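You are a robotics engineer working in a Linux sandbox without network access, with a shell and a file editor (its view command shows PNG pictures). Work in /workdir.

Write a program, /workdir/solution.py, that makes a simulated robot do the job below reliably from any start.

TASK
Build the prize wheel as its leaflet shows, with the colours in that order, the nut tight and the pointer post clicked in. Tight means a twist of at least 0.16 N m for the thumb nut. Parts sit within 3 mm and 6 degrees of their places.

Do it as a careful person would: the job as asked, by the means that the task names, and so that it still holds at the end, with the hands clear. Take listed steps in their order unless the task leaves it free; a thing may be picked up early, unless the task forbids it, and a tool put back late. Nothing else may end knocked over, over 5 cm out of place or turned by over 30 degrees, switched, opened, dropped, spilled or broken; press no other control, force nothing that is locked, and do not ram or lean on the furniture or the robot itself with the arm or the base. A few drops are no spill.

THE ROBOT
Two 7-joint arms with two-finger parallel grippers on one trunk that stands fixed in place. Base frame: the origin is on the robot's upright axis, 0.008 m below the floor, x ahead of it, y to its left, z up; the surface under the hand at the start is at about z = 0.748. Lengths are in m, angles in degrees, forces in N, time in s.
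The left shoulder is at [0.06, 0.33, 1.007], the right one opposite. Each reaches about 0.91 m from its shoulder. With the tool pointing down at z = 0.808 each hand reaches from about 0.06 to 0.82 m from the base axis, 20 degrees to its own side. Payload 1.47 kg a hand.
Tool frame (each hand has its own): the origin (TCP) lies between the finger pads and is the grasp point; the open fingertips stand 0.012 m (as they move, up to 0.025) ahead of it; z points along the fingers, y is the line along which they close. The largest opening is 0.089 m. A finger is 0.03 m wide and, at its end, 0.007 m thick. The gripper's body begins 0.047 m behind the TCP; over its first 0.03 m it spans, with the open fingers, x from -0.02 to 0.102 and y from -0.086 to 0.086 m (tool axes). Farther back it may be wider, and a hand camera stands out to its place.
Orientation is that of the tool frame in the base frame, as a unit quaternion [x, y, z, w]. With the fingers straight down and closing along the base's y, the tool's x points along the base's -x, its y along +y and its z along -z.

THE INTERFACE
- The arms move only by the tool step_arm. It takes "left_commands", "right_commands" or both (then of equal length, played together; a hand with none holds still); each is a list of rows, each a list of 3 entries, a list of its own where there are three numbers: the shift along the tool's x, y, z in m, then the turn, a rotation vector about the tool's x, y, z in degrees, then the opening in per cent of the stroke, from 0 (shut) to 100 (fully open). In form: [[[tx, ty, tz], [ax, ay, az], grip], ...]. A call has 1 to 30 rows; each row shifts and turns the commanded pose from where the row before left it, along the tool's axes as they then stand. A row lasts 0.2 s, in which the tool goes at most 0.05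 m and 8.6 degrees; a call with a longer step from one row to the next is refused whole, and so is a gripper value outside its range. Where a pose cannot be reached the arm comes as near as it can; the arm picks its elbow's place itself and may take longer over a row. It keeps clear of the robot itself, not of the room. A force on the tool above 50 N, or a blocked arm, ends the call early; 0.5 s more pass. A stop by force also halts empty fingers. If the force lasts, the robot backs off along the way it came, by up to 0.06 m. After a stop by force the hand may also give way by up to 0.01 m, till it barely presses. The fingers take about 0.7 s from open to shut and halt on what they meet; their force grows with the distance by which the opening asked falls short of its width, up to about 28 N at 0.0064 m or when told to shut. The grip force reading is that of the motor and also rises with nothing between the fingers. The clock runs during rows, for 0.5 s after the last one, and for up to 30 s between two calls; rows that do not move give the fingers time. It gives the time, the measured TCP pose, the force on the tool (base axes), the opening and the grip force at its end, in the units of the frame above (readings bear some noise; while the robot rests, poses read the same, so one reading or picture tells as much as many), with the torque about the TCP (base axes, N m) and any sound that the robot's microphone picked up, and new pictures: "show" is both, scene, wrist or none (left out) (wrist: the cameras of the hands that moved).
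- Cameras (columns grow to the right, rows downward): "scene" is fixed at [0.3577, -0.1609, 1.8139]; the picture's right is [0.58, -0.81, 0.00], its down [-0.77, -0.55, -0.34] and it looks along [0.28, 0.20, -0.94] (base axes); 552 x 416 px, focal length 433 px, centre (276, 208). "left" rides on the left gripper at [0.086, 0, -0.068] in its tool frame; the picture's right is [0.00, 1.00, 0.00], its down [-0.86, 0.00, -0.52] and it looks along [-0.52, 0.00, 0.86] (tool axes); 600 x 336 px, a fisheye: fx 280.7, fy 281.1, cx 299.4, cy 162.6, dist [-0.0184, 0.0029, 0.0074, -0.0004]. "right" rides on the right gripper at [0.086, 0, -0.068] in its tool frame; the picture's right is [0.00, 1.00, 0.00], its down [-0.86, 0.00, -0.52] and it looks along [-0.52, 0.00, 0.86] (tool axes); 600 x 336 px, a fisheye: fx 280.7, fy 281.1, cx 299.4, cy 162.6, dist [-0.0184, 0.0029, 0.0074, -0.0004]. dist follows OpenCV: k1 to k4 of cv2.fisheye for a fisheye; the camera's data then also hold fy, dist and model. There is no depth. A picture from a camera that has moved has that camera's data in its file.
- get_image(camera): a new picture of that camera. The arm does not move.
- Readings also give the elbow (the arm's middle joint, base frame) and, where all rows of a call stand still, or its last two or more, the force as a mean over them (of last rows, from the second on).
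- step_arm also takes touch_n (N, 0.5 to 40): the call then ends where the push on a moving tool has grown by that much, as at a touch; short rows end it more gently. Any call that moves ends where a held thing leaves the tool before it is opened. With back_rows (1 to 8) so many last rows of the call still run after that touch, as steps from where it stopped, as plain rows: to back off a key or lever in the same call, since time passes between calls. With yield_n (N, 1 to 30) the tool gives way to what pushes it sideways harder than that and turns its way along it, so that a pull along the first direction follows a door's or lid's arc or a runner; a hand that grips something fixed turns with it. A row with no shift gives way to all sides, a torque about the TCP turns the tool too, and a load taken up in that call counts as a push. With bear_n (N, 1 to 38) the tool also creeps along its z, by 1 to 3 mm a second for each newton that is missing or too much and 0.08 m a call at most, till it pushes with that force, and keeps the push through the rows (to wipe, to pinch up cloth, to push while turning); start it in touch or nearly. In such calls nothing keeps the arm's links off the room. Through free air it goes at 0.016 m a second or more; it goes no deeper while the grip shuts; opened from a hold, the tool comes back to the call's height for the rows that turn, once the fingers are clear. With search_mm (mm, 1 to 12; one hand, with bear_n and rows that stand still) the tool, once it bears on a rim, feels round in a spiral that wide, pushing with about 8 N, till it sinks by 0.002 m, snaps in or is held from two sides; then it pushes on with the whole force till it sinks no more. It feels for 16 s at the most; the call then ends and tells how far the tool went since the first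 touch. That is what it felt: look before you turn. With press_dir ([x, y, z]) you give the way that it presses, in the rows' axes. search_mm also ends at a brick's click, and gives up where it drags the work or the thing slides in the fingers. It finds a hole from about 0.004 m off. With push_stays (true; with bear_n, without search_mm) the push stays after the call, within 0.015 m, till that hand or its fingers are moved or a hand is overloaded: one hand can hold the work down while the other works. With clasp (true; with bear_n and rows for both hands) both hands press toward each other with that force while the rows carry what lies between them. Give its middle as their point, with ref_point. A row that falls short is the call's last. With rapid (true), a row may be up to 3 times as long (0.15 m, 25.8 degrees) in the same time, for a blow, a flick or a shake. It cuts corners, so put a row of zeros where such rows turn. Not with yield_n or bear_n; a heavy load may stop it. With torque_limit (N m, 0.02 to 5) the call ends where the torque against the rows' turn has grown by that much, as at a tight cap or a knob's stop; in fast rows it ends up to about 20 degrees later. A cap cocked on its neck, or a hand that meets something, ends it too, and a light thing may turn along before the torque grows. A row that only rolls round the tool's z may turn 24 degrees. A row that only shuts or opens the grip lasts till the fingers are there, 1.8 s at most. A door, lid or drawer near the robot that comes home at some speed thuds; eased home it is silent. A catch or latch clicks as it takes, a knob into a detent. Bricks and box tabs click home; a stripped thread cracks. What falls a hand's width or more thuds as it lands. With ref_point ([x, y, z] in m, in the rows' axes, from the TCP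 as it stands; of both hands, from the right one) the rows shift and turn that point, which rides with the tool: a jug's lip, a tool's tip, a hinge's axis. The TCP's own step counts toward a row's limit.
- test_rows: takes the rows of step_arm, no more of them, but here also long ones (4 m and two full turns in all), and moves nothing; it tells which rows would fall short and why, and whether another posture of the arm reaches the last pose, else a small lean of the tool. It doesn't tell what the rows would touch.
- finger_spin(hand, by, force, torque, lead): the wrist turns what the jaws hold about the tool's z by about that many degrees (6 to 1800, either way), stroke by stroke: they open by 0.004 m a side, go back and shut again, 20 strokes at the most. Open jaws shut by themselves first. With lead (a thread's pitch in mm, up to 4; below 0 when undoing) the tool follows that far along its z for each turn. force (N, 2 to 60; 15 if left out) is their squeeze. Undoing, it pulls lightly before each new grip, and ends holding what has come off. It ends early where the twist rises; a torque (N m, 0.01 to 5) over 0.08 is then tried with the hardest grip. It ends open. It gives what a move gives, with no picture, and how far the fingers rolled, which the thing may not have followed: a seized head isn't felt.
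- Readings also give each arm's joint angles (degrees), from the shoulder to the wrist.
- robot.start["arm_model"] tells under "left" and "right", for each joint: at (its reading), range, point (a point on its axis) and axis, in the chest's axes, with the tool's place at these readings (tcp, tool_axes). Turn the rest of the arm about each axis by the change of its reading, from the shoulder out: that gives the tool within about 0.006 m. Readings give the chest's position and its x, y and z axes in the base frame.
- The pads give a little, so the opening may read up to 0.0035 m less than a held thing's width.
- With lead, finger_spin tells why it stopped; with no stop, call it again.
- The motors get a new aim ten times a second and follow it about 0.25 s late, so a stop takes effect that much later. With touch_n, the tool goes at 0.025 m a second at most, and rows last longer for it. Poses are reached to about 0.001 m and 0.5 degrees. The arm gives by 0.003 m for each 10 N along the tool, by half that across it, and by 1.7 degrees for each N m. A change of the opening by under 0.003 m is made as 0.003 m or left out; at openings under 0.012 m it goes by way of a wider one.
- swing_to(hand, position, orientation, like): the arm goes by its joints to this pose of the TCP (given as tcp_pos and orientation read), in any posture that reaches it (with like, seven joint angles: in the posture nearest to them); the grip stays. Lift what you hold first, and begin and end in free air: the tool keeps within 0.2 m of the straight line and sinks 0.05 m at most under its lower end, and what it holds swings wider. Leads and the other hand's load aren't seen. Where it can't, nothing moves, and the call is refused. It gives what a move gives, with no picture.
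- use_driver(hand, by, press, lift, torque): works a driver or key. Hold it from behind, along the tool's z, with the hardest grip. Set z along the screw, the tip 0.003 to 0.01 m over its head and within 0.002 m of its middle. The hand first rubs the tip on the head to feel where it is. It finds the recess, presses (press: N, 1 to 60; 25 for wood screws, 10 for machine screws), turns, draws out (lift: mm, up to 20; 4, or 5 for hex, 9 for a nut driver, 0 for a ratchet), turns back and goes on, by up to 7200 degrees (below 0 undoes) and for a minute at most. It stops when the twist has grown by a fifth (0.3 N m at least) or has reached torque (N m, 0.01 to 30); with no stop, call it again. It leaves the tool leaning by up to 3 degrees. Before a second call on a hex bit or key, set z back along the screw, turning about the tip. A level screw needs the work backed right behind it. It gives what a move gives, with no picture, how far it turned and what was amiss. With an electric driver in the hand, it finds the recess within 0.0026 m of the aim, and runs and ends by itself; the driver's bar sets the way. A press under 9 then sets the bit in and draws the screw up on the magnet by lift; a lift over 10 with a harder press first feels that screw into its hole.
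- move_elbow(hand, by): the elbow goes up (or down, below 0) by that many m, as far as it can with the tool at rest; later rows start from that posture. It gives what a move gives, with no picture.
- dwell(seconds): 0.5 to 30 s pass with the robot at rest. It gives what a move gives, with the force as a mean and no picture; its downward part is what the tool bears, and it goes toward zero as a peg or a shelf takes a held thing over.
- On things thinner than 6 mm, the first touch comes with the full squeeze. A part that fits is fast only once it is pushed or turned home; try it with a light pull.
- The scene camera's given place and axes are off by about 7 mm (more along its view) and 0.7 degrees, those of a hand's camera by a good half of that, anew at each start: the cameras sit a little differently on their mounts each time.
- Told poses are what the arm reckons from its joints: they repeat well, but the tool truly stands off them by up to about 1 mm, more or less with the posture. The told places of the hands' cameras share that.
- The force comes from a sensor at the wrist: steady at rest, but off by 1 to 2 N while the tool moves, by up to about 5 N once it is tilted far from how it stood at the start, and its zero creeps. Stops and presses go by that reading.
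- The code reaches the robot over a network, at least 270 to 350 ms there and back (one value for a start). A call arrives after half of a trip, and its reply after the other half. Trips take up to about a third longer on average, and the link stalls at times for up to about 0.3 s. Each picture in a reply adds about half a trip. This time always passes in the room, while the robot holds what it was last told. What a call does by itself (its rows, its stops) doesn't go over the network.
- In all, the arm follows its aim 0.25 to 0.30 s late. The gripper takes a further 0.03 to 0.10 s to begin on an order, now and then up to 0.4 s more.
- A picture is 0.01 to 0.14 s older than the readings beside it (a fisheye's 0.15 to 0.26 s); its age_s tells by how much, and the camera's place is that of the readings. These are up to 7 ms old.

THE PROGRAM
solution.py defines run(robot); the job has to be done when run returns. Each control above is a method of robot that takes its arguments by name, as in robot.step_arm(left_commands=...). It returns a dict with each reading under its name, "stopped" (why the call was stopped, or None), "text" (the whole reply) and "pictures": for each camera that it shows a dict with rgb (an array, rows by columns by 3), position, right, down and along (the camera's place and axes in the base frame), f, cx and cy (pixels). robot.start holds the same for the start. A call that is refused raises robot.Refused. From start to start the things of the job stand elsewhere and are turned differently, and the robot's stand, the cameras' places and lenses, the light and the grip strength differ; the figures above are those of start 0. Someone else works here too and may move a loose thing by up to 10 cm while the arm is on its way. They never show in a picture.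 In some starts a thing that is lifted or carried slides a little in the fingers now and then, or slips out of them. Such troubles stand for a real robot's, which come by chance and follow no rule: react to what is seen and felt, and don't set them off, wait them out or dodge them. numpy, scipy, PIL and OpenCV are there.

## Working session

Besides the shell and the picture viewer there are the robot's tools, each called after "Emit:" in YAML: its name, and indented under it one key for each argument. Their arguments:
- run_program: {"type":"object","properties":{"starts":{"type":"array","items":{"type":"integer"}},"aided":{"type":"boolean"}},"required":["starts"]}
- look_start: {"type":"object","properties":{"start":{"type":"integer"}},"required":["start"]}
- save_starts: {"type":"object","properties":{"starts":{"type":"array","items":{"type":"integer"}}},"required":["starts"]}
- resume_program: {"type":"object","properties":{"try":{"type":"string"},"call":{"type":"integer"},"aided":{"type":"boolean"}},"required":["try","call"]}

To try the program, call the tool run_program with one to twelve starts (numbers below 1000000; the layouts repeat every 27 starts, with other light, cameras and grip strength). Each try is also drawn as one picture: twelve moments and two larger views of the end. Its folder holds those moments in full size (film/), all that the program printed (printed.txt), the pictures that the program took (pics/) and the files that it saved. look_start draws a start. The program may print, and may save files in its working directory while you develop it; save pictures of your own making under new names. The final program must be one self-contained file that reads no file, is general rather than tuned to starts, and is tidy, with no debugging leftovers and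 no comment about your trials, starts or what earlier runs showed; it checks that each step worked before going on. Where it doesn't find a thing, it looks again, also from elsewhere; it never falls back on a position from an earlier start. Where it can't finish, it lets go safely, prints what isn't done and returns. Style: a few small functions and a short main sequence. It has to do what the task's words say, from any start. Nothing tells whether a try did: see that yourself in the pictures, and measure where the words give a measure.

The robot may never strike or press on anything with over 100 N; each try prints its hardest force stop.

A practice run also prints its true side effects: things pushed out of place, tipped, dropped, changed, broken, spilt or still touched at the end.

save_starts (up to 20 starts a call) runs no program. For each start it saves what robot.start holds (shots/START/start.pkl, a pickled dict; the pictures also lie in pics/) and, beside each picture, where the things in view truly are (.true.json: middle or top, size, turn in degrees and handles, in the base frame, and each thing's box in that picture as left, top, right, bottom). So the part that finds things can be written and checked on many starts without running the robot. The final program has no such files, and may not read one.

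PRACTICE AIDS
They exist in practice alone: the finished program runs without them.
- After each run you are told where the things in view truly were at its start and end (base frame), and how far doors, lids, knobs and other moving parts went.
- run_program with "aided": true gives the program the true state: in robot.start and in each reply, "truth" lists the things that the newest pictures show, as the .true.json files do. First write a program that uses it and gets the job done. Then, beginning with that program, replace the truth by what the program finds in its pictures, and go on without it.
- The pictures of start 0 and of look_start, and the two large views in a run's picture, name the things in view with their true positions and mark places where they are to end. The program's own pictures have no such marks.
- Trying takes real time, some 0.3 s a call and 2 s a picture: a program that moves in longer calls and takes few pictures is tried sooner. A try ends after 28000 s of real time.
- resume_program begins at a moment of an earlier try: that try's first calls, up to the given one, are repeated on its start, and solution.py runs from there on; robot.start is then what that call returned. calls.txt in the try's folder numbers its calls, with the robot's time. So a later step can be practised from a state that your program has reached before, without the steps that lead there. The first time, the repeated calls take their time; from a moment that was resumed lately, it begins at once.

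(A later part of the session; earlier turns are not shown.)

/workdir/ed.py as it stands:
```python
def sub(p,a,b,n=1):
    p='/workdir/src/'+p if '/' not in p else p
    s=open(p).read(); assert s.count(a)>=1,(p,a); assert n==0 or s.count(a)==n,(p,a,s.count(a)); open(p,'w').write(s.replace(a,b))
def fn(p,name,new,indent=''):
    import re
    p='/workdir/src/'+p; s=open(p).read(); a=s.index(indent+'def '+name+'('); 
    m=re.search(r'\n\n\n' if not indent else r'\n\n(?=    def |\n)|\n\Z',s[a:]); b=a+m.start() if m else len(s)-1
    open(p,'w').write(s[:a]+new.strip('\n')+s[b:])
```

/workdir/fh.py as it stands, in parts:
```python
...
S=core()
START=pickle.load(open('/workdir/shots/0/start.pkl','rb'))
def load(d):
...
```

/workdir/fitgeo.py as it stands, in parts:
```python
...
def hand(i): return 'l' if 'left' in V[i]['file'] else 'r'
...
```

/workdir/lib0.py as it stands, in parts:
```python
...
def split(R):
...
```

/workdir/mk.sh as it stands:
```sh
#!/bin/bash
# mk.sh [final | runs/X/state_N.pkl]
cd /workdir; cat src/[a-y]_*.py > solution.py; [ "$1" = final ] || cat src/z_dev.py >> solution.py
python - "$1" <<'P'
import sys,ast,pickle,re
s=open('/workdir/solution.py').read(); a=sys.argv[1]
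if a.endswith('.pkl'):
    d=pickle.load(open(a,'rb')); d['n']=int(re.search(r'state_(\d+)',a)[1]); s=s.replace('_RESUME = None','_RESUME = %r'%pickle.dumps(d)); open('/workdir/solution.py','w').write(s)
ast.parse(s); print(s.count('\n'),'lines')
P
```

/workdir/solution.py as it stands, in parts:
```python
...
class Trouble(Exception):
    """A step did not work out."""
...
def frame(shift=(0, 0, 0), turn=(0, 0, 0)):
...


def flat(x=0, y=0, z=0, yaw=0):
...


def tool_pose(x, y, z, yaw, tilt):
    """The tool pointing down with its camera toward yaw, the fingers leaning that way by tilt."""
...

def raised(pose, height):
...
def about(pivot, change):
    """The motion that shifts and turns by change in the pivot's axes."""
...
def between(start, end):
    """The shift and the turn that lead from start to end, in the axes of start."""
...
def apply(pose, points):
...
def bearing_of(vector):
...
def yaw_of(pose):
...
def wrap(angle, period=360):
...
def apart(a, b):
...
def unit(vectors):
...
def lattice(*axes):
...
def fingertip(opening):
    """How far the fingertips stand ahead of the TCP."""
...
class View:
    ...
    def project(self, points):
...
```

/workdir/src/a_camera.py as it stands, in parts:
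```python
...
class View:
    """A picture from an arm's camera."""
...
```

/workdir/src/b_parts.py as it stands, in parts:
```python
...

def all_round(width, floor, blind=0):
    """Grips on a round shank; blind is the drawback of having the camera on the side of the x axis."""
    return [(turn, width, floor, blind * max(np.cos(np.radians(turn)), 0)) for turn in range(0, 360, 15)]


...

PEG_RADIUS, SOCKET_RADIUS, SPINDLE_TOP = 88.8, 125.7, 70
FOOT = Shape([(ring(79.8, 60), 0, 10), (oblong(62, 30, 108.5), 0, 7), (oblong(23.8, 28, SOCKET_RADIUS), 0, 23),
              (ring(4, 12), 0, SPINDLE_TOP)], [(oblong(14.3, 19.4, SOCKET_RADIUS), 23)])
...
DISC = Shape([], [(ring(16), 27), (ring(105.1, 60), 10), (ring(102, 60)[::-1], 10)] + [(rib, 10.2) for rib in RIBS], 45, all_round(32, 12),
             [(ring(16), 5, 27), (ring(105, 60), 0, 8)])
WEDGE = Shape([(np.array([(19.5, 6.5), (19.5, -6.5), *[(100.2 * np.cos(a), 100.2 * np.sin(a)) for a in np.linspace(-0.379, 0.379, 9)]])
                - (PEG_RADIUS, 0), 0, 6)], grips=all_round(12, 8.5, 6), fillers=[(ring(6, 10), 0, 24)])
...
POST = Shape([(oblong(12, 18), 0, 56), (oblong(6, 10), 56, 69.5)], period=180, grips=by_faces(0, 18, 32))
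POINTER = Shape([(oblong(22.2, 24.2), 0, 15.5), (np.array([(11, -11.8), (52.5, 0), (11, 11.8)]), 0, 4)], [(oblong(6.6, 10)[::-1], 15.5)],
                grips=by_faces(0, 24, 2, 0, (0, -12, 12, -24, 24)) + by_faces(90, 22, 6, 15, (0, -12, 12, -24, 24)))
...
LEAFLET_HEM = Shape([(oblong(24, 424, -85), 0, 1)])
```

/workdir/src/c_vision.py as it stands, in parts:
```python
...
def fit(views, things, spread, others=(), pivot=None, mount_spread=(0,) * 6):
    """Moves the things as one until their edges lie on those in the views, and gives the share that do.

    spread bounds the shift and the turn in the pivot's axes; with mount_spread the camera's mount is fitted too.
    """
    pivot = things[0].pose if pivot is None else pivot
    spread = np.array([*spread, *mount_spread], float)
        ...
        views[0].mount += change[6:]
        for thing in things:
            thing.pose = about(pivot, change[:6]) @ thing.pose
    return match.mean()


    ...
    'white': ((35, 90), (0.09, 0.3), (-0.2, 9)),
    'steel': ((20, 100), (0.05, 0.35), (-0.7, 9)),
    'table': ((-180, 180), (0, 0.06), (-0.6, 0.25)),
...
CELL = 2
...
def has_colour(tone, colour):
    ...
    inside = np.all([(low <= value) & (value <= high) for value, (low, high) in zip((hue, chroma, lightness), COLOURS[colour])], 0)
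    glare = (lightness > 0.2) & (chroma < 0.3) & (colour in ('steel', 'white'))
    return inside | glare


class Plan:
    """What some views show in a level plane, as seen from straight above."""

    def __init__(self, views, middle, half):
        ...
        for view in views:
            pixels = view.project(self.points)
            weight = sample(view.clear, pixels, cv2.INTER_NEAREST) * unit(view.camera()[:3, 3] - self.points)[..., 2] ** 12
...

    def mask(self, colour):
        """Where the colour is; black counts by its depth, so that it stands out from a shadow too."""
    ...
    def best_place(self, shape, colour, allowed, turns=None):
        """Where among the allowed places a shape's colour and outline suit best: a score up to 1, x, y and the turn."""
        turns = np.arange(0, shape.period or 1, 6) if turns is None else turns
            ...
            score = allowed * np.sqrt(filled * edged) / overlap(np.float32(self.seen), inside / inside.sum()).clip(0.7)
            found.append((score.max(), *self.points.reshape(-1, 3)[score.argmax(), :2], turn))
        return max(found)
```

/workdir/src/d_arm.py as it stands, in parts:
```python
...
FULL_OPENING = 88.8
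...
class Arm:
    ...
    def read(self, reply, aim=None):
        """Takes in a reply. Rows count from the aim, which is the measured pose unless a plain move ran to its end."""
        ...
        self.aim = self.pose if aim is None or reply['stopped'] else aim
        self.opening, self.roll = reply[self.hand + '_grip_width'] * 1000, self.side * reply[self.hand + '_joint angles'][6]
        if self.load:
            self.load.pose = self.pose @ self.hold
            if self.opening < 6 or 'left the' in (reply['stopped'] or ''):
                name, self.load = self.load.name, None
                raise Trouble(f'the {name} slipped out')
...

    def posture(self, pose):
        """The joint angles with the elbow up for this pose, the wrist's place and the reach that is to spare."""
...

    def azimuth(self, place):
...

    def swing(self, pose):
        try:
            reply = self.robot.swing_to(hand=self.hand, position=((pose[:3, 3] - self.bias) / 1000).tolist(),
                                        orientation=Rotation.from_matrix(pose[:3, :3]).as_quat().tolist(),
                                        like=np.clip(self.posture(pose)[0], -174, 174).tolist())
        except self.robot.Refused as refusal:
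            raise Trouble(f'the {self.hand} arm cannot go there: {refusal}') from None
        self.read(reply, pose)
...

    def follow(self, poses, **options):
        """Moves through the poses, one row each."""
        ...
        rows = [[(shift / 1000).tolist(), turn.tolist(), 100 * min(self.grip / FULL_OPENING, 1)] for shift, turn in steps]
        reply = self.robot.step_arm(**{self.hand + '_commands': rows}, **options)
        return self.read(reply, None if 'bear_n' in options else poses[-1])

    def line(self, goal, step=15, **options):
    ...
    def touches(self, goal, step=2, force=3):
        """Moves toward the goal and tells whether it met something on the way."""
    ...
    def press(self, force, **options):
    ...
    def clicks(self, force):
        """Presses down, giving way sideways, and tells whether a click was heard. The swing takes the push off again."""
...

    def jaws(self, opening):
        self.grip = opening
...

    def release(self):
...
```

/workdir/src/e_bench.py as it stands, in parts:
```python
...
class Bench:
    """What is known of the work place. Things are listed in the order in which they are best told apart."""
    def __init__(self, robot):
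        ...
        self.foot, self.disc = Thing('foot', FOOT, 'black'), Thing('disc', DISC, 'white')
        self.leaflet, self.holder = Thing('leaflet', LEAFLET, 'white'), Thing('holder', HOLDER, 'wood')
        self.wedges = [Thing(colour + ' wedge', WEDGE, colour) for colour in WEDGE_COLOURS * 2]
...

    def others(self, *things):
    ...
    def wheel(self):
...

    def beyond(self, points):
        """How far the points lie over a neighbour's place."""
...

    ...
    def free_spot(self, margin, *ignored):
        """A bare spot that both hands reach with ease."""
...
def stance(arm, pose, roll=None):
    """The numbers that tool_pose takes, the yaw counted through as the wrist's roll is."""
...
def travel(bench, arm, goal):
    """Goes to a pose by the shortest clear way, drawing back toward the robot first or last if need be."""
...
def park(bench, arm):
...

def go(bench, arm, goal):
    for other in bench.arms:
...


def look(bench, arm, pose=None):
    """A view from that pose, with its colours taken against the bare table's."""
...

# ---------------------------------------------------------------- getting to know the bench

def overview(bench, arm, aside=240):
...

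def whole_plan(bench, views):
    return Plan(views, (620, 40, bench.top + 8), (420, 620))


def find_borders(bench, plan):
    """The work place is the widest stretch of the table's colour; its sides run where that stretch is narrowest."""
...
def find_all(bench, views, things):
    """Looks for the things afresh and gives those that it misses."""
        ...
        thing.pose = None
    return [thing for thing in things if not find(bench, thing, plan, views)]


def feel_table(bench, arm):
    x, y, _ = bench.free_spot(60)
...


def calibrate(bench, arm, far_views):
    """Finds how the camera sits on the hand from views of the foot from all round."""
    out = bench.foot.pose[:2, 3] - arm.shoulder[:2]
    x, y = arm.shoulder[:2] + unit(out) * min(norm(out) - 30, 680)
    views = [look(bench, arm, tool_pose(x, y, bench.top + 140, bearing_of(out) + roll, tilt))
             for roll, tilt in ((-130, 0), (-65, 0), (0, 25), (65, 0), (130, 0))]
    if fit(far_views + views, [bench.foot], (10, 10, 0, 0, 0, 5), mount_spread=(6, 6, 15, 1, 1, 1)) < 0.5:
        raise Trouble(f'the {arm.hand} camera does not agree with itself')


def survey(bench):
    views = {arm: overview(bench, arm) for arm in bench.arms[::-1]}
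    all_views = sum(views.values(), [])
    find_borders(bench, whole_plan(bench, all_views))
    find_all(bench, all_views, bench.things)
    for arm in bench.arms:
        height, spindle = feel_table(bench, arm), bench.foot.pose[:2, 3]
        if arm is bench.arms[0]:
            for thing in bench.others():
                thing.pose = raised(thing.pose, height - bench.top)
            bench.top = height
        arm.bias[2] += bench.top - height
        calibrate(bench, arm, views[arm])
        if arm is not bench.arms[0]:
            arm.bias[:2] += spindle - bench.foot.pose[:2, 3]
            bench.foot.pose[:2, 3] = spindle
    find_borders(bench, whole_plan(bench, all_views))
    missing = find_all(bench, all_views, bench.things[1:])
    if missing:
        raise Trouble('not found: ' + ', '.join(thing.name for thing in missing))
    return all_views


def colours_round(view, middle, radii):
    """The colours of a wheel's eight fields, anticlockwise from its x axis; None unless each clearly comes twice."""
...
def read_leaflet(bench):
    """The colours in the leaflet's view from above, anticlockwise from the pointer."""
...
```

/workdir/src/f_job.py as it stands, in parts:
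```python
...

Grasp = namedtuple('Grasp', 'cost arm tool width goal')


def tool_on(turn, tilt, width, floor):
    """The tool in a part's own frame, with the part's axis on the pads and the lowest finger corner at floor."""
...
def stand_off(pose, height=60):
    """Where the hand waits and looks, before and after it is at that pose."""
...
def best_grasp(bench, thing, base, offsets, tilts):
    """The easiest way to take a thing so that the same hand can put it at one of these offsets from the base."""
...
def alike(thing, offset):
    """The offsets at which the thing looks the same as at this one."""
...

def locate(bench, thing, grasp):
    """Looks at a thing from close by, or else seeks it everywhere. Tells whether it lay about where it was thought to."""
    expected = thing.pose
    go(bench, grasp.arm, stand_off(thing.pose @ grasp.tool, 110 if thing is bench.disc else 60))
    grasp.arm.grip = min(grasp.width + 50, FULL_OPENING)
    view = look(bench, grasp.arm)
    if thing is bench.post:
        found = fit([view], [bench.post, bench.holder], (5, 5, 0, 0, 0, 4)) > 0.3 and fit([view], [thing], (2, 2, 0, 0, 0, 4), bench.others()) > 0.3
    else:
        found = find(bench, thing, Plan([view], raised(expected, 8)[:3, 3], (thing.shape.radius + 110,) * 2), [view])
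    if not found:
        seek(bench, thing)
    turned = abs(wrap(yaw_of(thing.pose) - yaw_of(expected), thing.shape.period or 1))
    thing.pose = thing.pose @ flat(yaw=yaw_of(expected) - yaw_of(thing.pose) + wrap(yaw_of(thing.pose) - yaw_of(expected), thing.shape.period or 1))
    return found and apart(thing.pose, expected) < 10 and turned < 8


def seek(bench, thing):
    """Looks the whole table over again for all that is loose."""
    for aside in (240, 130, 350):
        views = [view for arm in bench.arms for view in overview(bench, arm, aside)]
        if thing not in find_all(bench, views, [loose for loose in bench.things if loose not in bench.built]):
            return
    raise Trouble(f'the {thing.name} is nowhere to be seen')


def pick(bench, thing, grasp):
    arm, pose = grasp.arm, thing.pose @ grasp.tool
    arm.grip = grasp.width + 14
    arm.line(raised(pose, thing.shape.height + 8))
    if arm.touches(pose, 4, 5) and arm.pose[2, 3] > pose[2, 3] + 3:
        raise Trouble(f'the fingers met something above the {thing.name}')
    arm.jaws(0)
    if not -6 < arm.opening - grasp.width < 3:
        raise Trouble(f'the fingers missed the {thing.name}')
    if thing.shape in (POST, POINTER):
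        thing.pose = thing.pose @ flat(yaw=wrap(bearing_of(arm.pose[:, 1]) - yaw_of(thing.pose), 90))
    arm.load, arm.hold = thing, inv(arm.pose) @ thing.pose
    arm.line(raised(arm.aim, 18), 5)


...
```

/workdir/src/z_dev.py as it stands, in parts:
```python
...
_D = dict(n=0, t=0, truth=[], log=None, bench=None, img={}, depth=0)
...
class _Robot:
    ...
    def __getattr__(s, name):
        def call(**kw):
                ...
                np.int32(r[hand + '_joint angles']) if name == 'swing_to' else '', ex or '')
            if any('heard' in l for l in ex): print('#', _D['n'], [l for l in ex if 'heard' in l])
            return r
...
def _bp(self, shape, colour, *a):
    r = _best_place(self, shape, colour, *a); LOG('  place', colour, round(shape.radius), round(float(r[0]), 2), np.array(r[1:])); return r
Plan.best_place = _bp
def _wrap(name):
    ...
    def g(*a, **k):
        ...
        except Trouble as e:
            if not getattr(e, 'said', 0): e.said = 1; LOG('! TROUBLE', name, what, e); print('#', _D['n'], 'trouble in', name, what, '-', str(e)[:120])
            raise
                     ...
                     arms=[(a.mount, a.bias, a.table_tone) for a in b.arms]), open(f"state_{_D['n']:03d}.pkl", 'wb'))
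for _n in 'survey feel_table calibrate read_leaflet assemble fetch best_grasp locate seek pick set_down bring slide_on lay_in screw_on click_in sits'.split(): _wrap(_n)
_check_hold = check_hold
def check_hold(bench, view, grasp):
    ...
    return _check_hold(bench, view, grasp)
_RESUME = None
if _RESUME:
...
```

```bash
cd /workdir && cat > e1.py <<'E'
from ed import *
# ---- arm
sub('d_arm.py','''        self.opening, self.roll = reply[self.hand + '_grip_width'] * 1000, self.side * reply[self.hand + '_joint angles'][6]
        if self.load:
            self.load.pose = self.pose @ self.hold
            if self.opening < 6 or 'left the' in (reply['stopped'] or ''):
''','''        self.opening, self.roll = reply[self.hand + '_grip_width'] * 1000, self.side * reply[self.hand + '_joint angles'][6]
        if self.load:
            self.load.pose = self.pose @ self.hold
            if self.opening < min(width for _, width, _, _ in self.load.shape.grips) - 6:
''')
sub('d_arm.py','''    def posture(self, pose):''','''    def call(self, control, aim=None, **arguments):
        try:
            return self.read(control(**arguments), aim)
        except self.robot.Refused as refusal:
            raise Trouble(f'the {self.hand} arm refused: {refusal}') from None

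    def posture(self, pose):''')
fn('d_arm.py','swing','''
    def swing(self, pose):
        self.call(self.robot.swing_to, pose, hand=self.hand, position=((pose[:3, 3] - self.bias) / 1000).tolist(),
                  orientation=Rotation.from_matrix(pose[:3, :3]).as_quat().tolist(), like=np.clip(self.posture(pose)[0], -174, 174).tolist())
        if norm(between(self.pose, pose)[0]) > 8:
            raise Trouble(f'the {self.hand} arm was held up')
''','    ')
sub('d_arm.py','''        reply = self.robot.step_arm(**{self.hand + '_commands': rows}, **options)
        return self.read(reply, None if 'bear_n' in options else poses[-1])
''','''        return self.call(self.robot.step_arm, None if 'bear_n' in options else poses[-1], **{self.hand + '_commands': rows}, **options)
''')
sub('d_arm.py','''    def jaws(self, opening):''','''    def spin(self, angle, **options):
        """Spins a nut along its thread. Gives how far the fingers rolled and why they stopped."""
        rolled, stopped = 0, None
        for _ in range(6):
            if not stopped and rolled < abs(angle):
                reply = self.call(self.robot.finger_spin, hand=self.hand, by=900 * np.sign(angle), lead=PITCH * np.sign(angle), **options)
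                rolled, stopped = rolled + abs(reply['fingers rolled']), reply['stopped']
        self.grip = self.opening
        return rolled, stopped or ''

    def take(self, thing):
        self.load, self.hold = thing, inv(self.pose) @ thing.pose

    def jaws(self, opening):''')
sub('d_arm.py',"by=900 * np.sign(angle), lead=PITCH * np.sign(angle)","by=900 * way, lead=PITCH * way")
sub('d_arm.py',"rolled, stopped = 0, None","rolled, stopped, way = 0, None, 1 if angle > 0 else -1")
sub('b_parts.py',"PEG_RADIUS, SOCKET_RADIUS, SPINDLE_TOP = 88.8, 125.7, 70","PEG_RADIUS, SOCKET_RADIUS, SPINDLE_TOP = 88.8, 125.7, 70\nTHREAD_LENGTH, PITCH, TIGHT = 7.5, 1.25, 0.22")
# ---- bench
sub('e_bench.py','''    def beyond(self, points):''','''    def stand(self):
        return [thing for thing in self.built if thing not in self.wheel()]

    def astray(self, thing):
        """Whether it lies on something else."""
        return thing is not self.post and thing.pose[2, 3] > self.top + 3

    def beyond(self, points):''')
sub('e_bench.py','''# ---------------------------------------------------------------- getting to know''','''def look_down(bench, place):
    """A wide view of a place from above, by the nearer hand."""
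    arm = bench.arms[int(place[1, 3] > 0)]
    out = place[:2, 3] - arm.shoulder[:2]
    x, y = arm.shoulder[:2] + unit(out) * np.clip(norm(out) - 30, 340, 660)
    return look(bench, arm, tool_pose(x, y, bench.top + 200, bearing_of(out), 22))


# ---------------------------------------------------------------- getting to know''')
fn('e_bench.py','whole_plan','''
def whole_plan(bench, views, height=0):
    return Plan(views, (620, 40, bench.top + height), (420, 620))
''')
fn('e_bench.py','find','''
def possible_places(bench, thing, plan):
    """Where in the plan's plane a thing may lie: on the table beside the other things, or higher up on top of them."""
    places = plan.points.reshape(-1, 3)
    room = bench.room(places + (0, 0, 2), thing, limit=25)
    possible = room >= 5 if places[0, 2] < bench.top + 3 else room < 25
    for twin in bench.others(thing):
        if twin.colour == thing.colour:
            possible &= norm(places[:, :2] - twin.pose[:2, 3], axis=1) > 25
    return (possible & (bench.beyond(places) < (-150 if thing is bench.leaflet else 40))).reshape(plan.seen.shape)


def find(bench, thing, views, *plans):
    """Looks for a thing in plans made from the views, and tells whether it was found."""
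    if thing is bench.post:
        thing.pose = None if bench.holder.pose is None else raised(bench.holder.pose, 4)
        return thing.pose is not None
    shape, turns, spread, least = thing.shape, None, (6, 6, 0, 0, 0, {0: 0, 45: 22}.get(thing.shape.period, 6)), 0.55
    if thing is bench.leaflet:
        shape, turns, spread, least = LEAFLET_HEM, range(-24, 25, 2), (10, 25, 0, 0, 0, 3), 0
    best, best_pose = 0.2, thing.pose
    for plan in plans:
        score, thing.pose = plan.best_place(shape, thing.colour, possible_places(bench, thing, plan), turns)
        match = score > least and fit(views, [thing], spread, bench.others())
        if match > best:
            best, best_pose = match + 0.05, thing.pose
    thing.pose = best_pose
    return best > 0.2


def seek(bench, thing):
    """Looks for a thing round the place where it was last, then all over the table."""
    for aside in (0, 240, 130, 350)[thing.pose is None:]:
        views = [view for arm in bench.arms for view in overview(bench, arm, aside)] if aside else [look_down(bench, thing.pose)]
        if find(bench, thing, views, *(whole_plan(bench, views, height) for height in (0, 6, 32))):
            return
    raise Trouble(f'the {thing.name} is nowhere to be seen')
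''')
sub('e_bench.py','find(bench, thing, plan, views)]','find(bench, thing, views, plan)]')
sub('c_vision.py','''    """What some views show in a level plane, as seen from straight above."""''','''    """What some views show of low things on a level plane, as seen from straight above."""''')
sub('c_vision.py','view.project(self.points)','view.project(self.points + (0, 0, 8))')
sub('c_vision.py','a score up to 1, x, y and the turn.','a score up to 1 and the pose.')
sub('c_vision.py','''            found.append((score.max(), *self.points.reshape(-1, 3)[score.argmax(), :2], turn))
        return max(found)''','''            found.append((score.max(), flat(*self.points.reshape(-1, 3)[score.argmax()], turn)))
        return max(found, key=lambda place: place[0])''')
fn('e_bench.py','feel_table','''
def feel_table(bench, arm, plan):
    """The table's height, by touch at a spot that looks bare."""
    bare = cv2.distanceTransform(cv2.medianBlur(np.uint8(plan.mask('table')), 5), cv2.DIST_L2, 3) * CELL
    x, y, _ = plan.points.reshape(-1, 3)[np.argmax(bare.clip(0, 55) - norm(plan.points[..., :2] - (500, 0), axis=2) / 8)]
    arm.jaws(20)
    above = tool_pose(x, y, bench.top + 25 + fingertip(20), arm.azimuth(np.array([x, y])), 0)
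    go(bench, arm, raised(above, 40))
    arm.line(above)
    if not arm.touches(raised(above, -58)):
        raise Trouble('the table was not felt')
    height = arm.pose[2, 3] - fingertip(arm.opening)
    arm.line(raised(above, 40))
    arm.jaws(FULL_OPENING)
    return height
''')
fn('e_bench.py','calibrate','''
def calibrate(bench, arm, far_views):
    """Finds how the camera sits on the hand from views of the foot from all round."""
    for _ in range(2):
        mount, out = arm.mount.copy(), bench.foot.pose[:2, 3] - arm.shoulder[:2]
        x, y = arm.shoulder[:2] + unit(out) * min(norm(out) - 30, 680)
        views = [look(bench, arm, tool_pose(x, y, bench.top + 140, bearing_of(out) + roll, tilt))
                 for roll, tilt in ((-130, 0), (-65, 0), (0, 25), (65, 0), (130, 0))]
        if fit(far_views + views, [bench.foot], (10, 10, 0, 0, 0, 5), mount_spread=(6, 6, 15, 1, 1, 1)) > 0.5:
            return
        arm.mount[:], far_views[:] = mount, overview(bench, arm, 130)
        find(bench, bench.foot, far_views, whole_plan(bench, far_views))
    raise Trouble(f'the {arm.hand} camera does not agree with itself')
''')
fn('e_bench.py','survey','''
def survey(bench):
    """Finds the things roughly, then the table's height and the cameras' errors, and then the things exactly."""
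    right, left = bench.arms
    views = {arm: overview(bench, arm) for arm in (left, right)}
    plan = whole_plan(bench, views[left] + views[right])
    find_borders(bench, plan)
    if bench.foot in find_all(bench, views[left] + views[right], bench.things):
        seek(bench, bench.foot)
    height = feel_table(bench, right, plan)
    move(bench.others(), flat(z=height - bench.top))
    bench.top = height
    calibrate(bench, right, views[right])
    foot = bench.foot.pose
    left.bias[2] = bench.top - feel_table(bench, left, plan)
    calibrate(bench, left, views[left])
    if apart(foot, bench.foot.pose) < 6:
        left.bias[:2], bench.foot.pose = (foot - bench.foot.pose)[:2, 3], foot
    find_borders(bench, whole_plan(bench, views[left] + views[right]))
    for thing in find_all(bench, views[left] + views[right], bench.things[1:]):
        seek(bench, thing)
''')
sub('b_parts.py','''def all_round(''','''def move(things, motion):
    for thing in things:
        thing.pose = motion @ thing.pose


def all_round(''')
sub('c_vision.py','''        for thing in things:
            thing.pose = about(pivot, change[:6]) @ thing.pose
''','''        move(things, about(pivot, change[:6]))
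''')
s=open('src/f_job.py').read()
s=s[:s.index('def locate(')]+'''def locate(bench, thing, grasp):
    """Looks at a thing from close by, or else seeks it. Tells whether it lay about where it was thought to."""
    expected = thing.pose
    go(bench, grasp.arm, stand_off(expected @ grasp.tool, 110 if thing is bench.disc else 60))
    grasp.arm.grip = grasp.width + 50
    view = look(bench, grasp.arm)
    if thing is bench.post:
        found = fit([view], [thing, bench.holder], (5, 5, 0, 0, 0, 4)) > 0.3 and fit([view], [thing], (2, 2, 0, 0, 0, 0), bench.others()) > 0.3
    else:
        found = find(bench, thing, [view], Plan([view], expected[:3, 3], (thing.shape.radius + 110,) * 2))
    if not found:
        seek(bench, thing)
    turned = wrap(yaw_of(thing.pose) - yaw_of(expected), thing.shape.period or 1)
    thing.pose = flat(*thing.pose[:3, 3], yaw_of(expected) + turned)
    return found and apart(thing.pose, expected) < 10 and abs(turned) < 8


def take_hold(bench, thing, grasp):
    arm, pose = grasp.arm, thing.pose @ grasp.tool
    leeway = 11 if bench.astray(thing) else 3
    arm.grip = grasp.width + 11 + leeway
    arm.line(raised(pose, thing.shape.height + 5 + leeway))
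    if arm.touches(pose, 4, 5):
        if arm.pose[2, 3] > pose[2, 3] + leeway:
            raise Trouble(f'the fingers met something above the {thing.name}')
        arm.line(raised(arm.aim, 2))
    arm.jaws(0)
    if not -6 < arm.opening - grasp.width < 3:
        raise Trouble(f'the fingers missed the {thing.name}')
    if thing.shape in (POST, POINTER):
        thing.pose = thing.pose @ flat(yaw=wrap(bearing_of(arm.pose[:, 1]) - yaw_of(thing.pose), 90))
    arm.take(thing)


def lift_clear(bench, arm):
    """Lifts the load straight up till it is above the spindle, and lets go if it is stuck."""
    goal = raised(arm.aim, max(bench.top + SPINDLE_TOP + 15 - arm.load.pose[2, 3], 1))
    if arm.touches(goal, 4, 7):
        arm.release()
        raise Trouble('a part is stuck')


def lift_off(bench, arm):
    """Lifts the load off the table, drawing it away from under the wheel's rim first."""
    points = apply(raised(arm.load.pose, 5), arm.load.shape.points)
    shifts = lattice(range(-40, 41, 4), range(-40, 41, 4), [0])
    free = norm((points + shifts[:, None] - bench.foot.pose[:3, 3])[..., :2], axis=2).min(1) > DISC.radius + 10
    if bench.disc in bench.built and not free[len(shifts) // 2]:
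        shift = max(shifts[free], key=lambda shift: bench.room(points + shift, arm.load, limit=5).min() - norm(shift) / 5)
        arm.line(raised(arm.aim, 5))
        arm.line(frame(shift) @ arm.aim, 4)
    arm.line(raised(arm.aim, 18), 5)


def set_down(bench, arm, goal):
    travel(bench, arm, raised(goal @ inv(arm.hold), 25))
    arm.touches(raised(goal @ inv(arm.hold), -10), 3)
    thing = arm.load
    arm.release()
    thing.pose = goal
    arm.line(raised(arm.aim, 45))


def fetch(bench, thing, base, offset):
    """Picks a thing up in a grasp that suits its seat; where there is none, it first moves it to a handier spot."""
    for _ in range(8):
        grasp, spot = best_grasp(bench, thing, base.pose, alike(thing, offset), [0] if thing is bench.nut else TILTS), None
        astray = bench.astray(thing)
        if astray or grasp.cost > 35 and thing is not bench.post:
            place = flat(*bench.free_spot(thing.shape.radius + 25, thing))
            relay = best_grasp(bench, thing, place, [flat(yaw=yaw) for yaw in range(0, 360, 45)], TILTS)
            if astray or relay.cost + 12 < grasp.cost or apart(place, thing.pose) > 100:
                grasp, spot = relay, place
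        if grasp.cost > 200:
            raise Trouble(f'the {thing.name} is out of reach')
        if locate(bench, thing, grasp):
            take_hold(bench, thing, grasp)
            (lift_clear if astray else lift_off)(bench, grasp.arm)
            if spot is None:
                return grasp
            set_down(bench, grasp.arm, spot @ grasp.goal)
    raise Trouble(f'the {thing.name} could not be taken')


def let_go(bench):
    """Puts down what a hand still holds and lifts the hands clear."""
    for arm in bench.arms:
        if arm.load:
            lift_clear(bench, arm)
            spot = flat(*bench.free_spot(arm.load.shape.radius + 25, arm.load), yaw_of(arm.load.pose))
            set_down(bench, arm, raised(bench.holder.pose, 4) if arm.load is bench.post else spot)
        elif arm.pose[2, 3] < bench.top + 130:
            arm.release()
            arm.line(raised(arm.aim, 60))
        if arm.opening < FULL_OPENING - 3:
            arm.jaws(FULL_OPENING)


# ---------------------------------------------------------------- keeping track of the work

def track(bench, view, base, shift=3, turn=8):
    """Corrects the place of the wheel or of its stand, whichever the base belongs to, and gives the match."""
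    if base is bench.foot:
        return fit([view], bench.stand(), (shift, shift, 0, 0, 0, turn / 2), bench.others())
    match = fit([view], bench.wheel(), (shift, shift, 0, 0, 0, turn), bench.others())
    move(bench.stand(), flat(*(bench.disc.pose - bench.foot.pose)[:2, 3]))
    return match


def review(bench):
    """Finds what is built so far anew, in case it was shifted or the wheel was turned. Gives the view."""
    view, foot = look_down(bench, bench.foot.pose), bench.foot.pose
    if bench.disc not in bench.built:
        if not find(bench, bench.foot, [view], whole_plan(bench, [view])):
            seek(bench, bench.foot)
        move(bench.built[1:], bench.foot.pose @ inv(foot))
        return view
    disc, trials = bench.disc.pose, []
    for turn in range(0, 360 if len(bench.wheel()) > 1 else 45, 45):
        move(bench.wheel(), disc @ flat(yaw=turn) @ inv(bench.disc.pose))
        trials.append((track(bench, view, bench.disc, 15, 22), bench.disc.pose))
    move(bench.wheel(), max(trials, key=lambda trial: trial[0])[1] @ inv(bench.disc.pose))
    if track(bench, view, bench.disc) < 0.3:
        raise Trouble('the wheel is not where it was')
    track(bench, view, bench.foot, 0, 20)
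    return view


def check_hold(view, grasp):
    """Measures how the part really sits in the fingers."""
    thing = grasp.arm.load
    pads = thing.pose @ flat(yaw=bearing_of(grasp.tool[:, 1]) + 90)
    fit([view], [thing], (4, 2, 0, 0, 0, 8 if thing.shape in (DISC, WEDGE) else 0), pivot=pads)
    grasp.arm.take(thing)


def check_seat(bench, arm, thing, base, offset):
    """Lets go, draws the hand back and makes sure that the thing is seen in its seat."""
    if arm.load:
        arm.release()
    arm.line(raised(arm.aim, 30), 8)
    arm.grip = FULL_OPENING
    arm.line(stand_off(arm.aim, 30), 20)
    view = look(bench, arm)
    if thing is not bench.disc:
        track(bench, view, base)
    thing.pose = base.pose @ offset
    match = fit([view], [thing], (4, 4, 0, 0, 0, {45: 22, 360: 8}.get(thing.shape.period, 0)), bench.others())
    shift, turn = between(base.pose @ offset, thing.pose)
    if match < 0.2 or norm(shift) > (2.2 if thing.shape is WEDGE else 4) or thing.shape.period == 360 and norm(turn) > 5:
        raise Trouble(f'the {thing.name} is not in its seat')
    bench.built.append(thing)
    if thing is not bench.disc:
        thing.pose = base.pose @ offset
        track(bench, view, base)


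# ---------------------------------------------------------------- putting together

def bring(bench, grasp, base, entry):
    """Carries the part over its seat, lines it up by eye and gives the tool's pose for the seat."""
    arm = grasp.arm
    view = look(bench, arm, raised(base.pose @ grasp.goal @ inv(arm.hold), entry + 22))
    check_hold(view, grasp)
    if arm.load not in (bench.disc, bench.pointer) and track(bench, view, base) < 0.3:
        raise Trouble(f'the {base.name} is not where it was')
    seated = base.pose @ grasp.goal @ inv(arm.hold)
    arm.line(raised(seated, entry + 9), 6)
    return seated


def slide_on(bench, arm, seated, slack=6):
    """Lowers the part till it bears within slack of its seat, feeling for the hole wherever it catches above that."""
    for width in (3, 4, 5):
        touched = arm.touches(raised(arm.aim, seated[2, 3] - arm.aim[2, 3] - 4))
        if arm.pose[2, 3] > seated[2, 3] + slack:
            arm.press(4, search_mm=width)
        elif arm.pose[2, 3] > seated[2, 3] + 2:
            arm.press(4)
        if touched and arm.pose[2, 3] < seated[2, 3] + slack:
            return
    raise Trouble(f'the {arm.load.name} does not go on')


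def lay_in(bench, arm, seated):
    arm.touches(raised(seated, -1), 1.5, 2)


def screw_on(bench, arm, seated):
    """Starts the nut on its thread in one long turn, then spins it down till it is tight. If it binds early, it comes off again."""
    axis = flat(*arm.load.pose[:3, 3])
    travel(bench, arm, about(axis, (0, 0, 6, 0, 0, arm.azimuth(axis[:3, 3]) + 140 - yaw_of(seated))) @ arm.aim)
    slide_on(bench, arm, raised(seated, THREAD_LENGTH), 2.5)
    for _ in range(2):
        axis = flat(*arm.load.pose[:3, 3])
        arm.follow([about(axis, (0, 0, 0, 0, 0, -turn)) @ arm.aim for turn in range(10, 141, 10)], bear_n=4, torque_limit=TIGHT)
    if not arm.touches(raised(arm.aim, 3), 0.5):
        raise Trouble('the nut did not take the thread')
    arm.release()
    whole = 360 * THREAD_LENGTH / PITCH
    rolled, stopped = arm.spin(2 * whole, torque=TIGHT)
    if 'rose to the torque' not in stopped or rolled < 0.55 * whole:
        arm.spin(-whole)
        arm.jaws(0)
        arm.load = bench.nut
        raise Trouble('the nut does not run down tight')


def click_in(bench, arm, seated):
    """Presses the post home. Where the fingers slide along it instead, they press on the shoulders beside its tenon."""
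    slide_on(bench, arm, seated, 12)
    tenon = flat(*arm.load.pose[:3, 3]) @ tool_on(*stance(arm, arm.pose)[3:], 10, 56)
    if arm.clicks(20) or arm.clicks(32):
        return
    arm.release()
    arm.line(raised(tenon, 8))
    arm.jaws(13)
    arm.touches(raised(tenon, -15))
    clicked = arm.clicks(38) or arm.clicks(38)
    arm.jaws(30)
    if not clicked:
        raise Trouble('the post did not click')


def assemble(bench, thing, base, offset, entry, put=slide_on):
    """Brings a thing to an offset from the base; it first meets its counterpart at entry above that seat.

    After a mishap it tries once more with the same hold, or else starts afresh from wherever the thing lies.
    """
    grasp = None
    for attempt in range(7):
        try:
            if grasp and grasp.arm.load and (attempt % 2 or thing is bench.post):
                lift_clear(bench, grasp.arm)
            else:
                if attempt:
                    grasp = None
                    let_go(bench)
                    review(bench)
                    seek(bench, thing)
                grasp = fetch(bench, thing, base, offset)
            put(bench, grasp.arm, bring(bench, grasp, base, entry))
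            return check_seat(bench, grasp.arm, thing, base, offset)
        except Trouble as trouble:
            print('Mishap:', trouble)
    raise Trouble(f'the {thing.name} could not be put in place')


def turn_wheel_back(bench):
    """Turns the wheel by its nearest peg till the first field faces the socket again."""
    for _ in range(6):
        review(bench)
        turn = np.clip(wrap(yaw_of(bench.foot.pose) - yaw_of(bench.disc.pose)), -45, 45)
        if abs(turn) < 2:
            return
        wedge = min(bench.wedges, key=lambda wedge: wedge.pose[0, 3])
        arc = [about(bench.disc.pose, (0, 0, 0, 0, 0, turn * share)) for share in np.linspace(0, 1, 16)[1:]]
        grasp = best_grasp(bench, wedge, arc[-1] @ wedge.pose, [flat()], TILTS)
        go(bench, grasp.arm, stand_off(wedge.pose @ grasp.tool))
        take_hold(bench, wedge, grasp)
        grasp.arm.load = None
        grasp.arm.follow([motion @ grasp.arm.aim for motion in arc], touch_n=6)
        grasp.arm.release()
        grasp.arm.line(raised(grasp.arm.aim, 60))


def build(bench):
    survey(bench)
    colours = read_leaflet(bench)
    assemble(bench, bench.bearing, bench.foot, flat(z=16), SPINDLE_TOP - 16)
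    assemble(bench, bench.disc, bench.foot, flat(z=26), SPINDLE_TOP - 26)
    for field, colour in enumerate(colours):
        wedge = min((wedge for wedge in bench.wedges if wedge.colour == colour and wedge not in bench.built),
                    key=lambda wedge: apart(wedge.pose, bench.foot.pose))
        assemble(bench, wedge, bench.disc, flat(yaw=45 * field) @ flat(PEG_RADIUS + 1, z=5), 6, lay_in)
    assemble(bench, bench.cover, bench.disc, flat(z=13), SPINDLE_TOP - 39)
    assemble(bench, bench.nut, bench.disc, flat(z=31.5), SPINDLE_TOP - 57.5, screw_on)
    turn_wheel_back(bench)
    assemble(bench, bench.post, bench.foot, flat(SOCKET_RADIUS, z=8), 15, click_in)
    assemble(bench, bench.pointer, bench.foot, flat(SOCKET_RADIUS, z=64, yaw=180), 13)
    if colours_round(review(bench), raised(bench.disc.pose, 11), (35, 42, 49, 70)) != colours:
        raise Trouble('the colours are not as in the leaflet')


def run(robot):
    bench = Bench(robot)
    for step in (build, let_go, let_go, park_both):
        try:
            step(bench)
        except Trouble as trouble:
            loose = [thing.name for thing in bench.things if thing not in (*bench.built, bench.leaflet, bench.holder)]
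            print(f'Not done: {trouble}. Still loose: {", ".join(loose) or "nothing"}.')
'''
s=s.replace("Grasp = namedtuple('Grasp', 'cost arm tool width goal')","Grasp = namedtuple('Grasp', 'cost arm tool width goal')\nTILTS = (0, 10, 20, 30, 40, 50, -10)")
open('src/f_job.py','w').write(s)
sub('e_bench.py','''def go(bench''','''def park_both(bench):
    for arm in bench.arms:
        park(bench, arm)


def go(bench''')
# ---- dev
sub('z_dev.py',"round(float(r[0]), 2), np.array(r[1:]))","round(float(r[0]), 2), r[1][:3, 3], round(yaw_of(r[1])))")
sub('z_dev.py',"locate seek pick set_down bring slide_on lay_in screw_on click_in sits'","locate seek take_hold set_down bring slide_on lay_in screw_on click_in check_seat let_go review turn_wheel_back lift_clear'")
s=open('src/z_dev.py').read(); a=s.index('_check_hold = '); b=s.index('_RESUME = None'); s=s[:a]+s[b:]
s=s.replace("; print('#', _D['n'], 'trouble in', name, what, '-', str(e)[:120])","; print('#', _D['n'], end=' ')")
s=s.replace("if any('heard' in l for l in ex): print","if any('heard' in l and 'snap' not in l for l in ex): print")
open('src/z_dev.py','w').write(s)
E
python e1.py && ./mk.sh && python -m pyflakes solution.py 2>&1 | head; sed -n 1,60p dv.py | cut -c1-200
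```

```text
1225 lines
python3.13: No module named pyflakes
# dev helpers
import pickle,glob,json,sys,time,os
import numpy as np,cv2
np.set_printoptions(suppress=True,precision=2,linewidth=200)
for f in sorted(glob.glob('/workdir/src/[a-y]_*.py')): exec(compile(open(f).read(),f,'exec'))
S10=(2,4,7,10,12,14,15,18,22,25)
def toolpose(p,q):
    T=frame(np.array(p)*1000); T[:3,:3]=Rotation.from_quat(q).as_matrix(); return T
def loadlog(s):
    log=pickle.load(open(f'/workdir/runs/011_start{s}/log.pkl','rb'))
    M={'left':np.zeros(6),'right':np.zeros(6)}; truth={}; V=[]
    for l in log:
        v=View(l['pic'],M[l['hand']],toolpose(l['p'],l['q']),l['width']*1000); v.tag=l['tag']; v.hand=l['hand']; V.append(v)
        for t in l['truth']: truth[t['name']]=t
    return V,M,truth
def bgr(a,g=1): return np.ascontiguousarray((np.clip(a,0,1)**g*255).astype(np.uint8)[...,::-1])
def tile(ims,cols,out='/workdir/v/a.png'):
    ims=list(ims)
    h=max(i.shape[0] for i in ims);w=max(i.shape[1] for i in ims)
    ims=[cv2.copyMakeBorder(i,0,h-i.shape[0],0,w-i.shape[1],0) for i in ims]
    while len(ims)%cols: ims.append(ims[0]*0)
    cv2.imwrite(out,np.vstack([np.hstack(ims[i:i+cols]) for i in range(0,len(ims),cols)]))
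KIND={'spindle foot':('FOOT','black'),'thrust bearing':('BEARING','steel'),'ribbed disc':('DISC','white'),'hub cover':('COVER','yellow'),'red pointer':('POINTER','red'),'thumb nut':('NUT','black'),'po
def truepose(t):
    n=t['name']; c=np.array(t['centre'])*1000; z=t['foot_top_z'][0]*1000
    if n=='spindle foot': return flat(c[0],c[1],z,t['yaw']+90)@flat(-30.3)
    if 'wedge' in n: return flat(c[0],c[1],z,t['yaw']+90)@flat(28.8)
    if n=='red pointer': return flat(c[0],c[1],z,t['yaw']-90)@flat(-20.3)
    return flat(c[0],c[1],z,t['yaw']+90)
def alltruth(s):
    log=pickle.load(open(f'/workdir/runs/011_start{s}/log.pkl','rb'))
    return list({(t['name'],round(t['centre'][0],2),round(t['centre'][1],2)):t for l in log for t in l['truth']}.values())
def overlay(v,things,others=(),sc=2,col=(255,0,255),img=None):
    if img is None:
        img=bgr(v.rgb,.75); img[v.clear==0]=img[v.clear==0]*(1,.6,.6)
        img=cv2.resize(img,None,fx=sc,fy=sc,interpolation=cv2.INTER_CUBIC)
    for q in (v.project(visible_edges(v,things,others)[0])+.5)*sc-.5: cv2.circle(img,(int(round(q[0])),int(round(q[1]))),1 if sc>2 else 0,col,-1)
    return img
def calibrated(s,sel=None):
    V,M,T=loadlog(s); z=T['spindle foot']['foot_top_z'][0]*1000
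    for v in V:
        u=v.project(lattice(np.arange(300,800,10.),np.arange(-350,400,10.),[z]))[None]; v.table_colour=np.median(sample(v.rgb,u)[0][sample(v.clear,u,0)[0]>0],0)
    foot=Thing('foot',FOOT,'black')
    for h in M:
        foot.pose=truepose(T['spindle foot'])@flat(3,-3); C=[v for v in V if v.tag in('cal','survey') and v.hand==h]
        fit([C[i] for i in sel] if sel else C,[foot],(10,10,0,0,0,5),mount_spread=(6,6,15,1,1,1))
    return V,M,T,foot
```

```bash
cd /workdir && python - <<'E'
from ed import *
sub('c_vision.py',"""    'steel': (""","""    'paper': ((35, 90), (0.09, 0.3), (-0.2, 9)),
    'steel': (""")
sub('c_vision.py',"colour in ('steel', 'white')","colour in ('steel', 'white', 'paper')")
sub('e_bench.py',"LEAFLET, 'white'","LEAFLET, 'paper'")
E
cat > t_survey.py <<'E'
from fh import *
import json,re
for d in sorted(glob.glob(f'runs/{sys.argv[1]}*')):
    pics=iter(sorted(p for p in glob.glob(d+'/pics/*.png') if not p.split('/')[-1].startswith('000')))
    L=open(d+'/log.txt').read(); H=iter(map(float,re.findall(r'< feel_table \w+ (\S+)',L)))
    def view(arm):
        p=next(pics); j=json.load(open(p[:-3]+'json')); j['rgb']=cv2.imread(p)[...,::-1]; assert arm.hand in p
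        R=np.transpose([j[k] for k in('right','down','along')])@np.array([[0,1,0],[-.857,0,-.515],[-.515,0,.857]]); arm.pose=np.eye(4); arm.pose[:3,:3]=R; arm.pose[:3,3]=np.array(j['position'])*1000-R@(86,0,-68)+arm.bias
        return S.View(j,arm)
    S.Arm.view=view; S.go=lambda *a:None
    def ft(b,a,plan):
        bare=cv2.distanceTransform(cv2.medianBlur(np.uint8(plan.mask('table')),5),cv2.DIST_L2,3)*2; i=np.argmax(bare.clip(0,55)-np.linalg.norm(plan.points[...,:2]-(500,0),axis=2)/8)
        if a.hand=='right': print(d[5:],'spot',plan.points.reshape(-1,3)[i][:2],round(bare.ravel()[i]),round(b.room(plan.points.reshape(-1,3)[i:i+1],limit=99)[0]),end=' ')
        return next(H)
    S.feel_table=ft; Q={}
    if not hasattr(S,'fit0'): S.fit0=S.fit
    def fit(v,t,*a,**k): q=S.fit0(v,t,*a,**k); Q.setdefault(t[0].name.split()[-1],[]).append(q); return q
    S.fit=fit
    b=S.Bench(types.SimpleNamespace(start=START)); S.survey(b); c=S.read_leaflet(b)
    print(str(c) in L,b.leaflet.pose[:2,3].round(),re.findall(r'fit leaflet.* at \[ ?(\S+ +\S+)',L)[-1],{k[:3]:round(float(min(v)),2) for k,v in Q.items()},flush=True)
E
python t_survey.py 019
```

```text
019_start0 spot [498.   0.] 56 54 True [891. -32.] 891.2 -32.5 {'foo': 0.52, 'dis': 0.28, 'lea': 0.5, 'wed': 0.3, 'cov': 0.36, 'hol': 0.61, 'poi': 0.36, 'bea': 0.51, 'nut': 0.65}
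019_start1 spot [466. -52.] 56 61 True [ 927. -107.] 927.1 -107.3 {'foo': 0.44, 'dis': 0.28, 'lea': 0.44, 'wed': 0.33, 'cov': 0.28, 'hol': 0.47, 'poi': 0.53, 'bea': 0.41, 'nut': 0.36}
019_start3 spot [500.   0.] 57 66 True [932. -35.] 932.  -34.9 {'foo': 0.3, 'dis': 0.18, 'lea': 0.54, 'wed': 0.27, 'cov': 0.22, 'hol': 0.37, 'poi': 0.18, 'bea': 0.32, 'nut': 0.37}
019_start4 spot [494.  -4.] 55 59 True [ 930. -169.] 929.8 -169.1 {'foo': 0.47, 'dis': 0.27, 'lea': 0.48, 'wed': 0.37, 'cov': 0.43, 'hol': 0.62, 'poi': 0.48, 'bea': 0.44, 'nut': 0.46}
019_start5 spot [452.  10.] 55 54 True [871.   5.] 870.5   4.9 {'foo': 0.46, 'dis': 0.34, 'lea': 0.57, 'wed': 0.3, 'cov': 0.41, 'hol': 0.43, 'poi': 0.42, 'bea': 0.58, 'nut': 0.44}
019_start6 spot [484.  82.] 56 52 True [926.   2.] 925.6   2.2 {'foo': 0.37, 'dis': 0.18, 'lea': 0.54, 'wed': 0.33, 'cov': 0.38, 'hol': 0.5, 'poi': 0.41, 'bea': 0.36, 'nut': 0.47}
019_start7 spot [420.  64.] 55 52 True [910.  98.] 910.2  97.5 {'foo': 0.36, 'dis': 0.23, 'lea': 0.47, 'wed': 0.34, 'cov': 0.39, 'hol': 0.41, 'poi': 0.32, 'bea': 0.33, 'nut': 0.38}
019_start8 spot [508.   2.] 56 51 True [ 897. -160.] 897.1 -160. {'foo': 0.57, 'dis': 0.25, 'lea': 0.53, 'wed': 0.54, 'cov': 0.52, 'hol': 0.53, 'poi': 0.48, 'bea': 0.59, 'nut': 0.67}
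```

```bash
cd /workdir && ./mk.sh
```

```text
1226 lines
```

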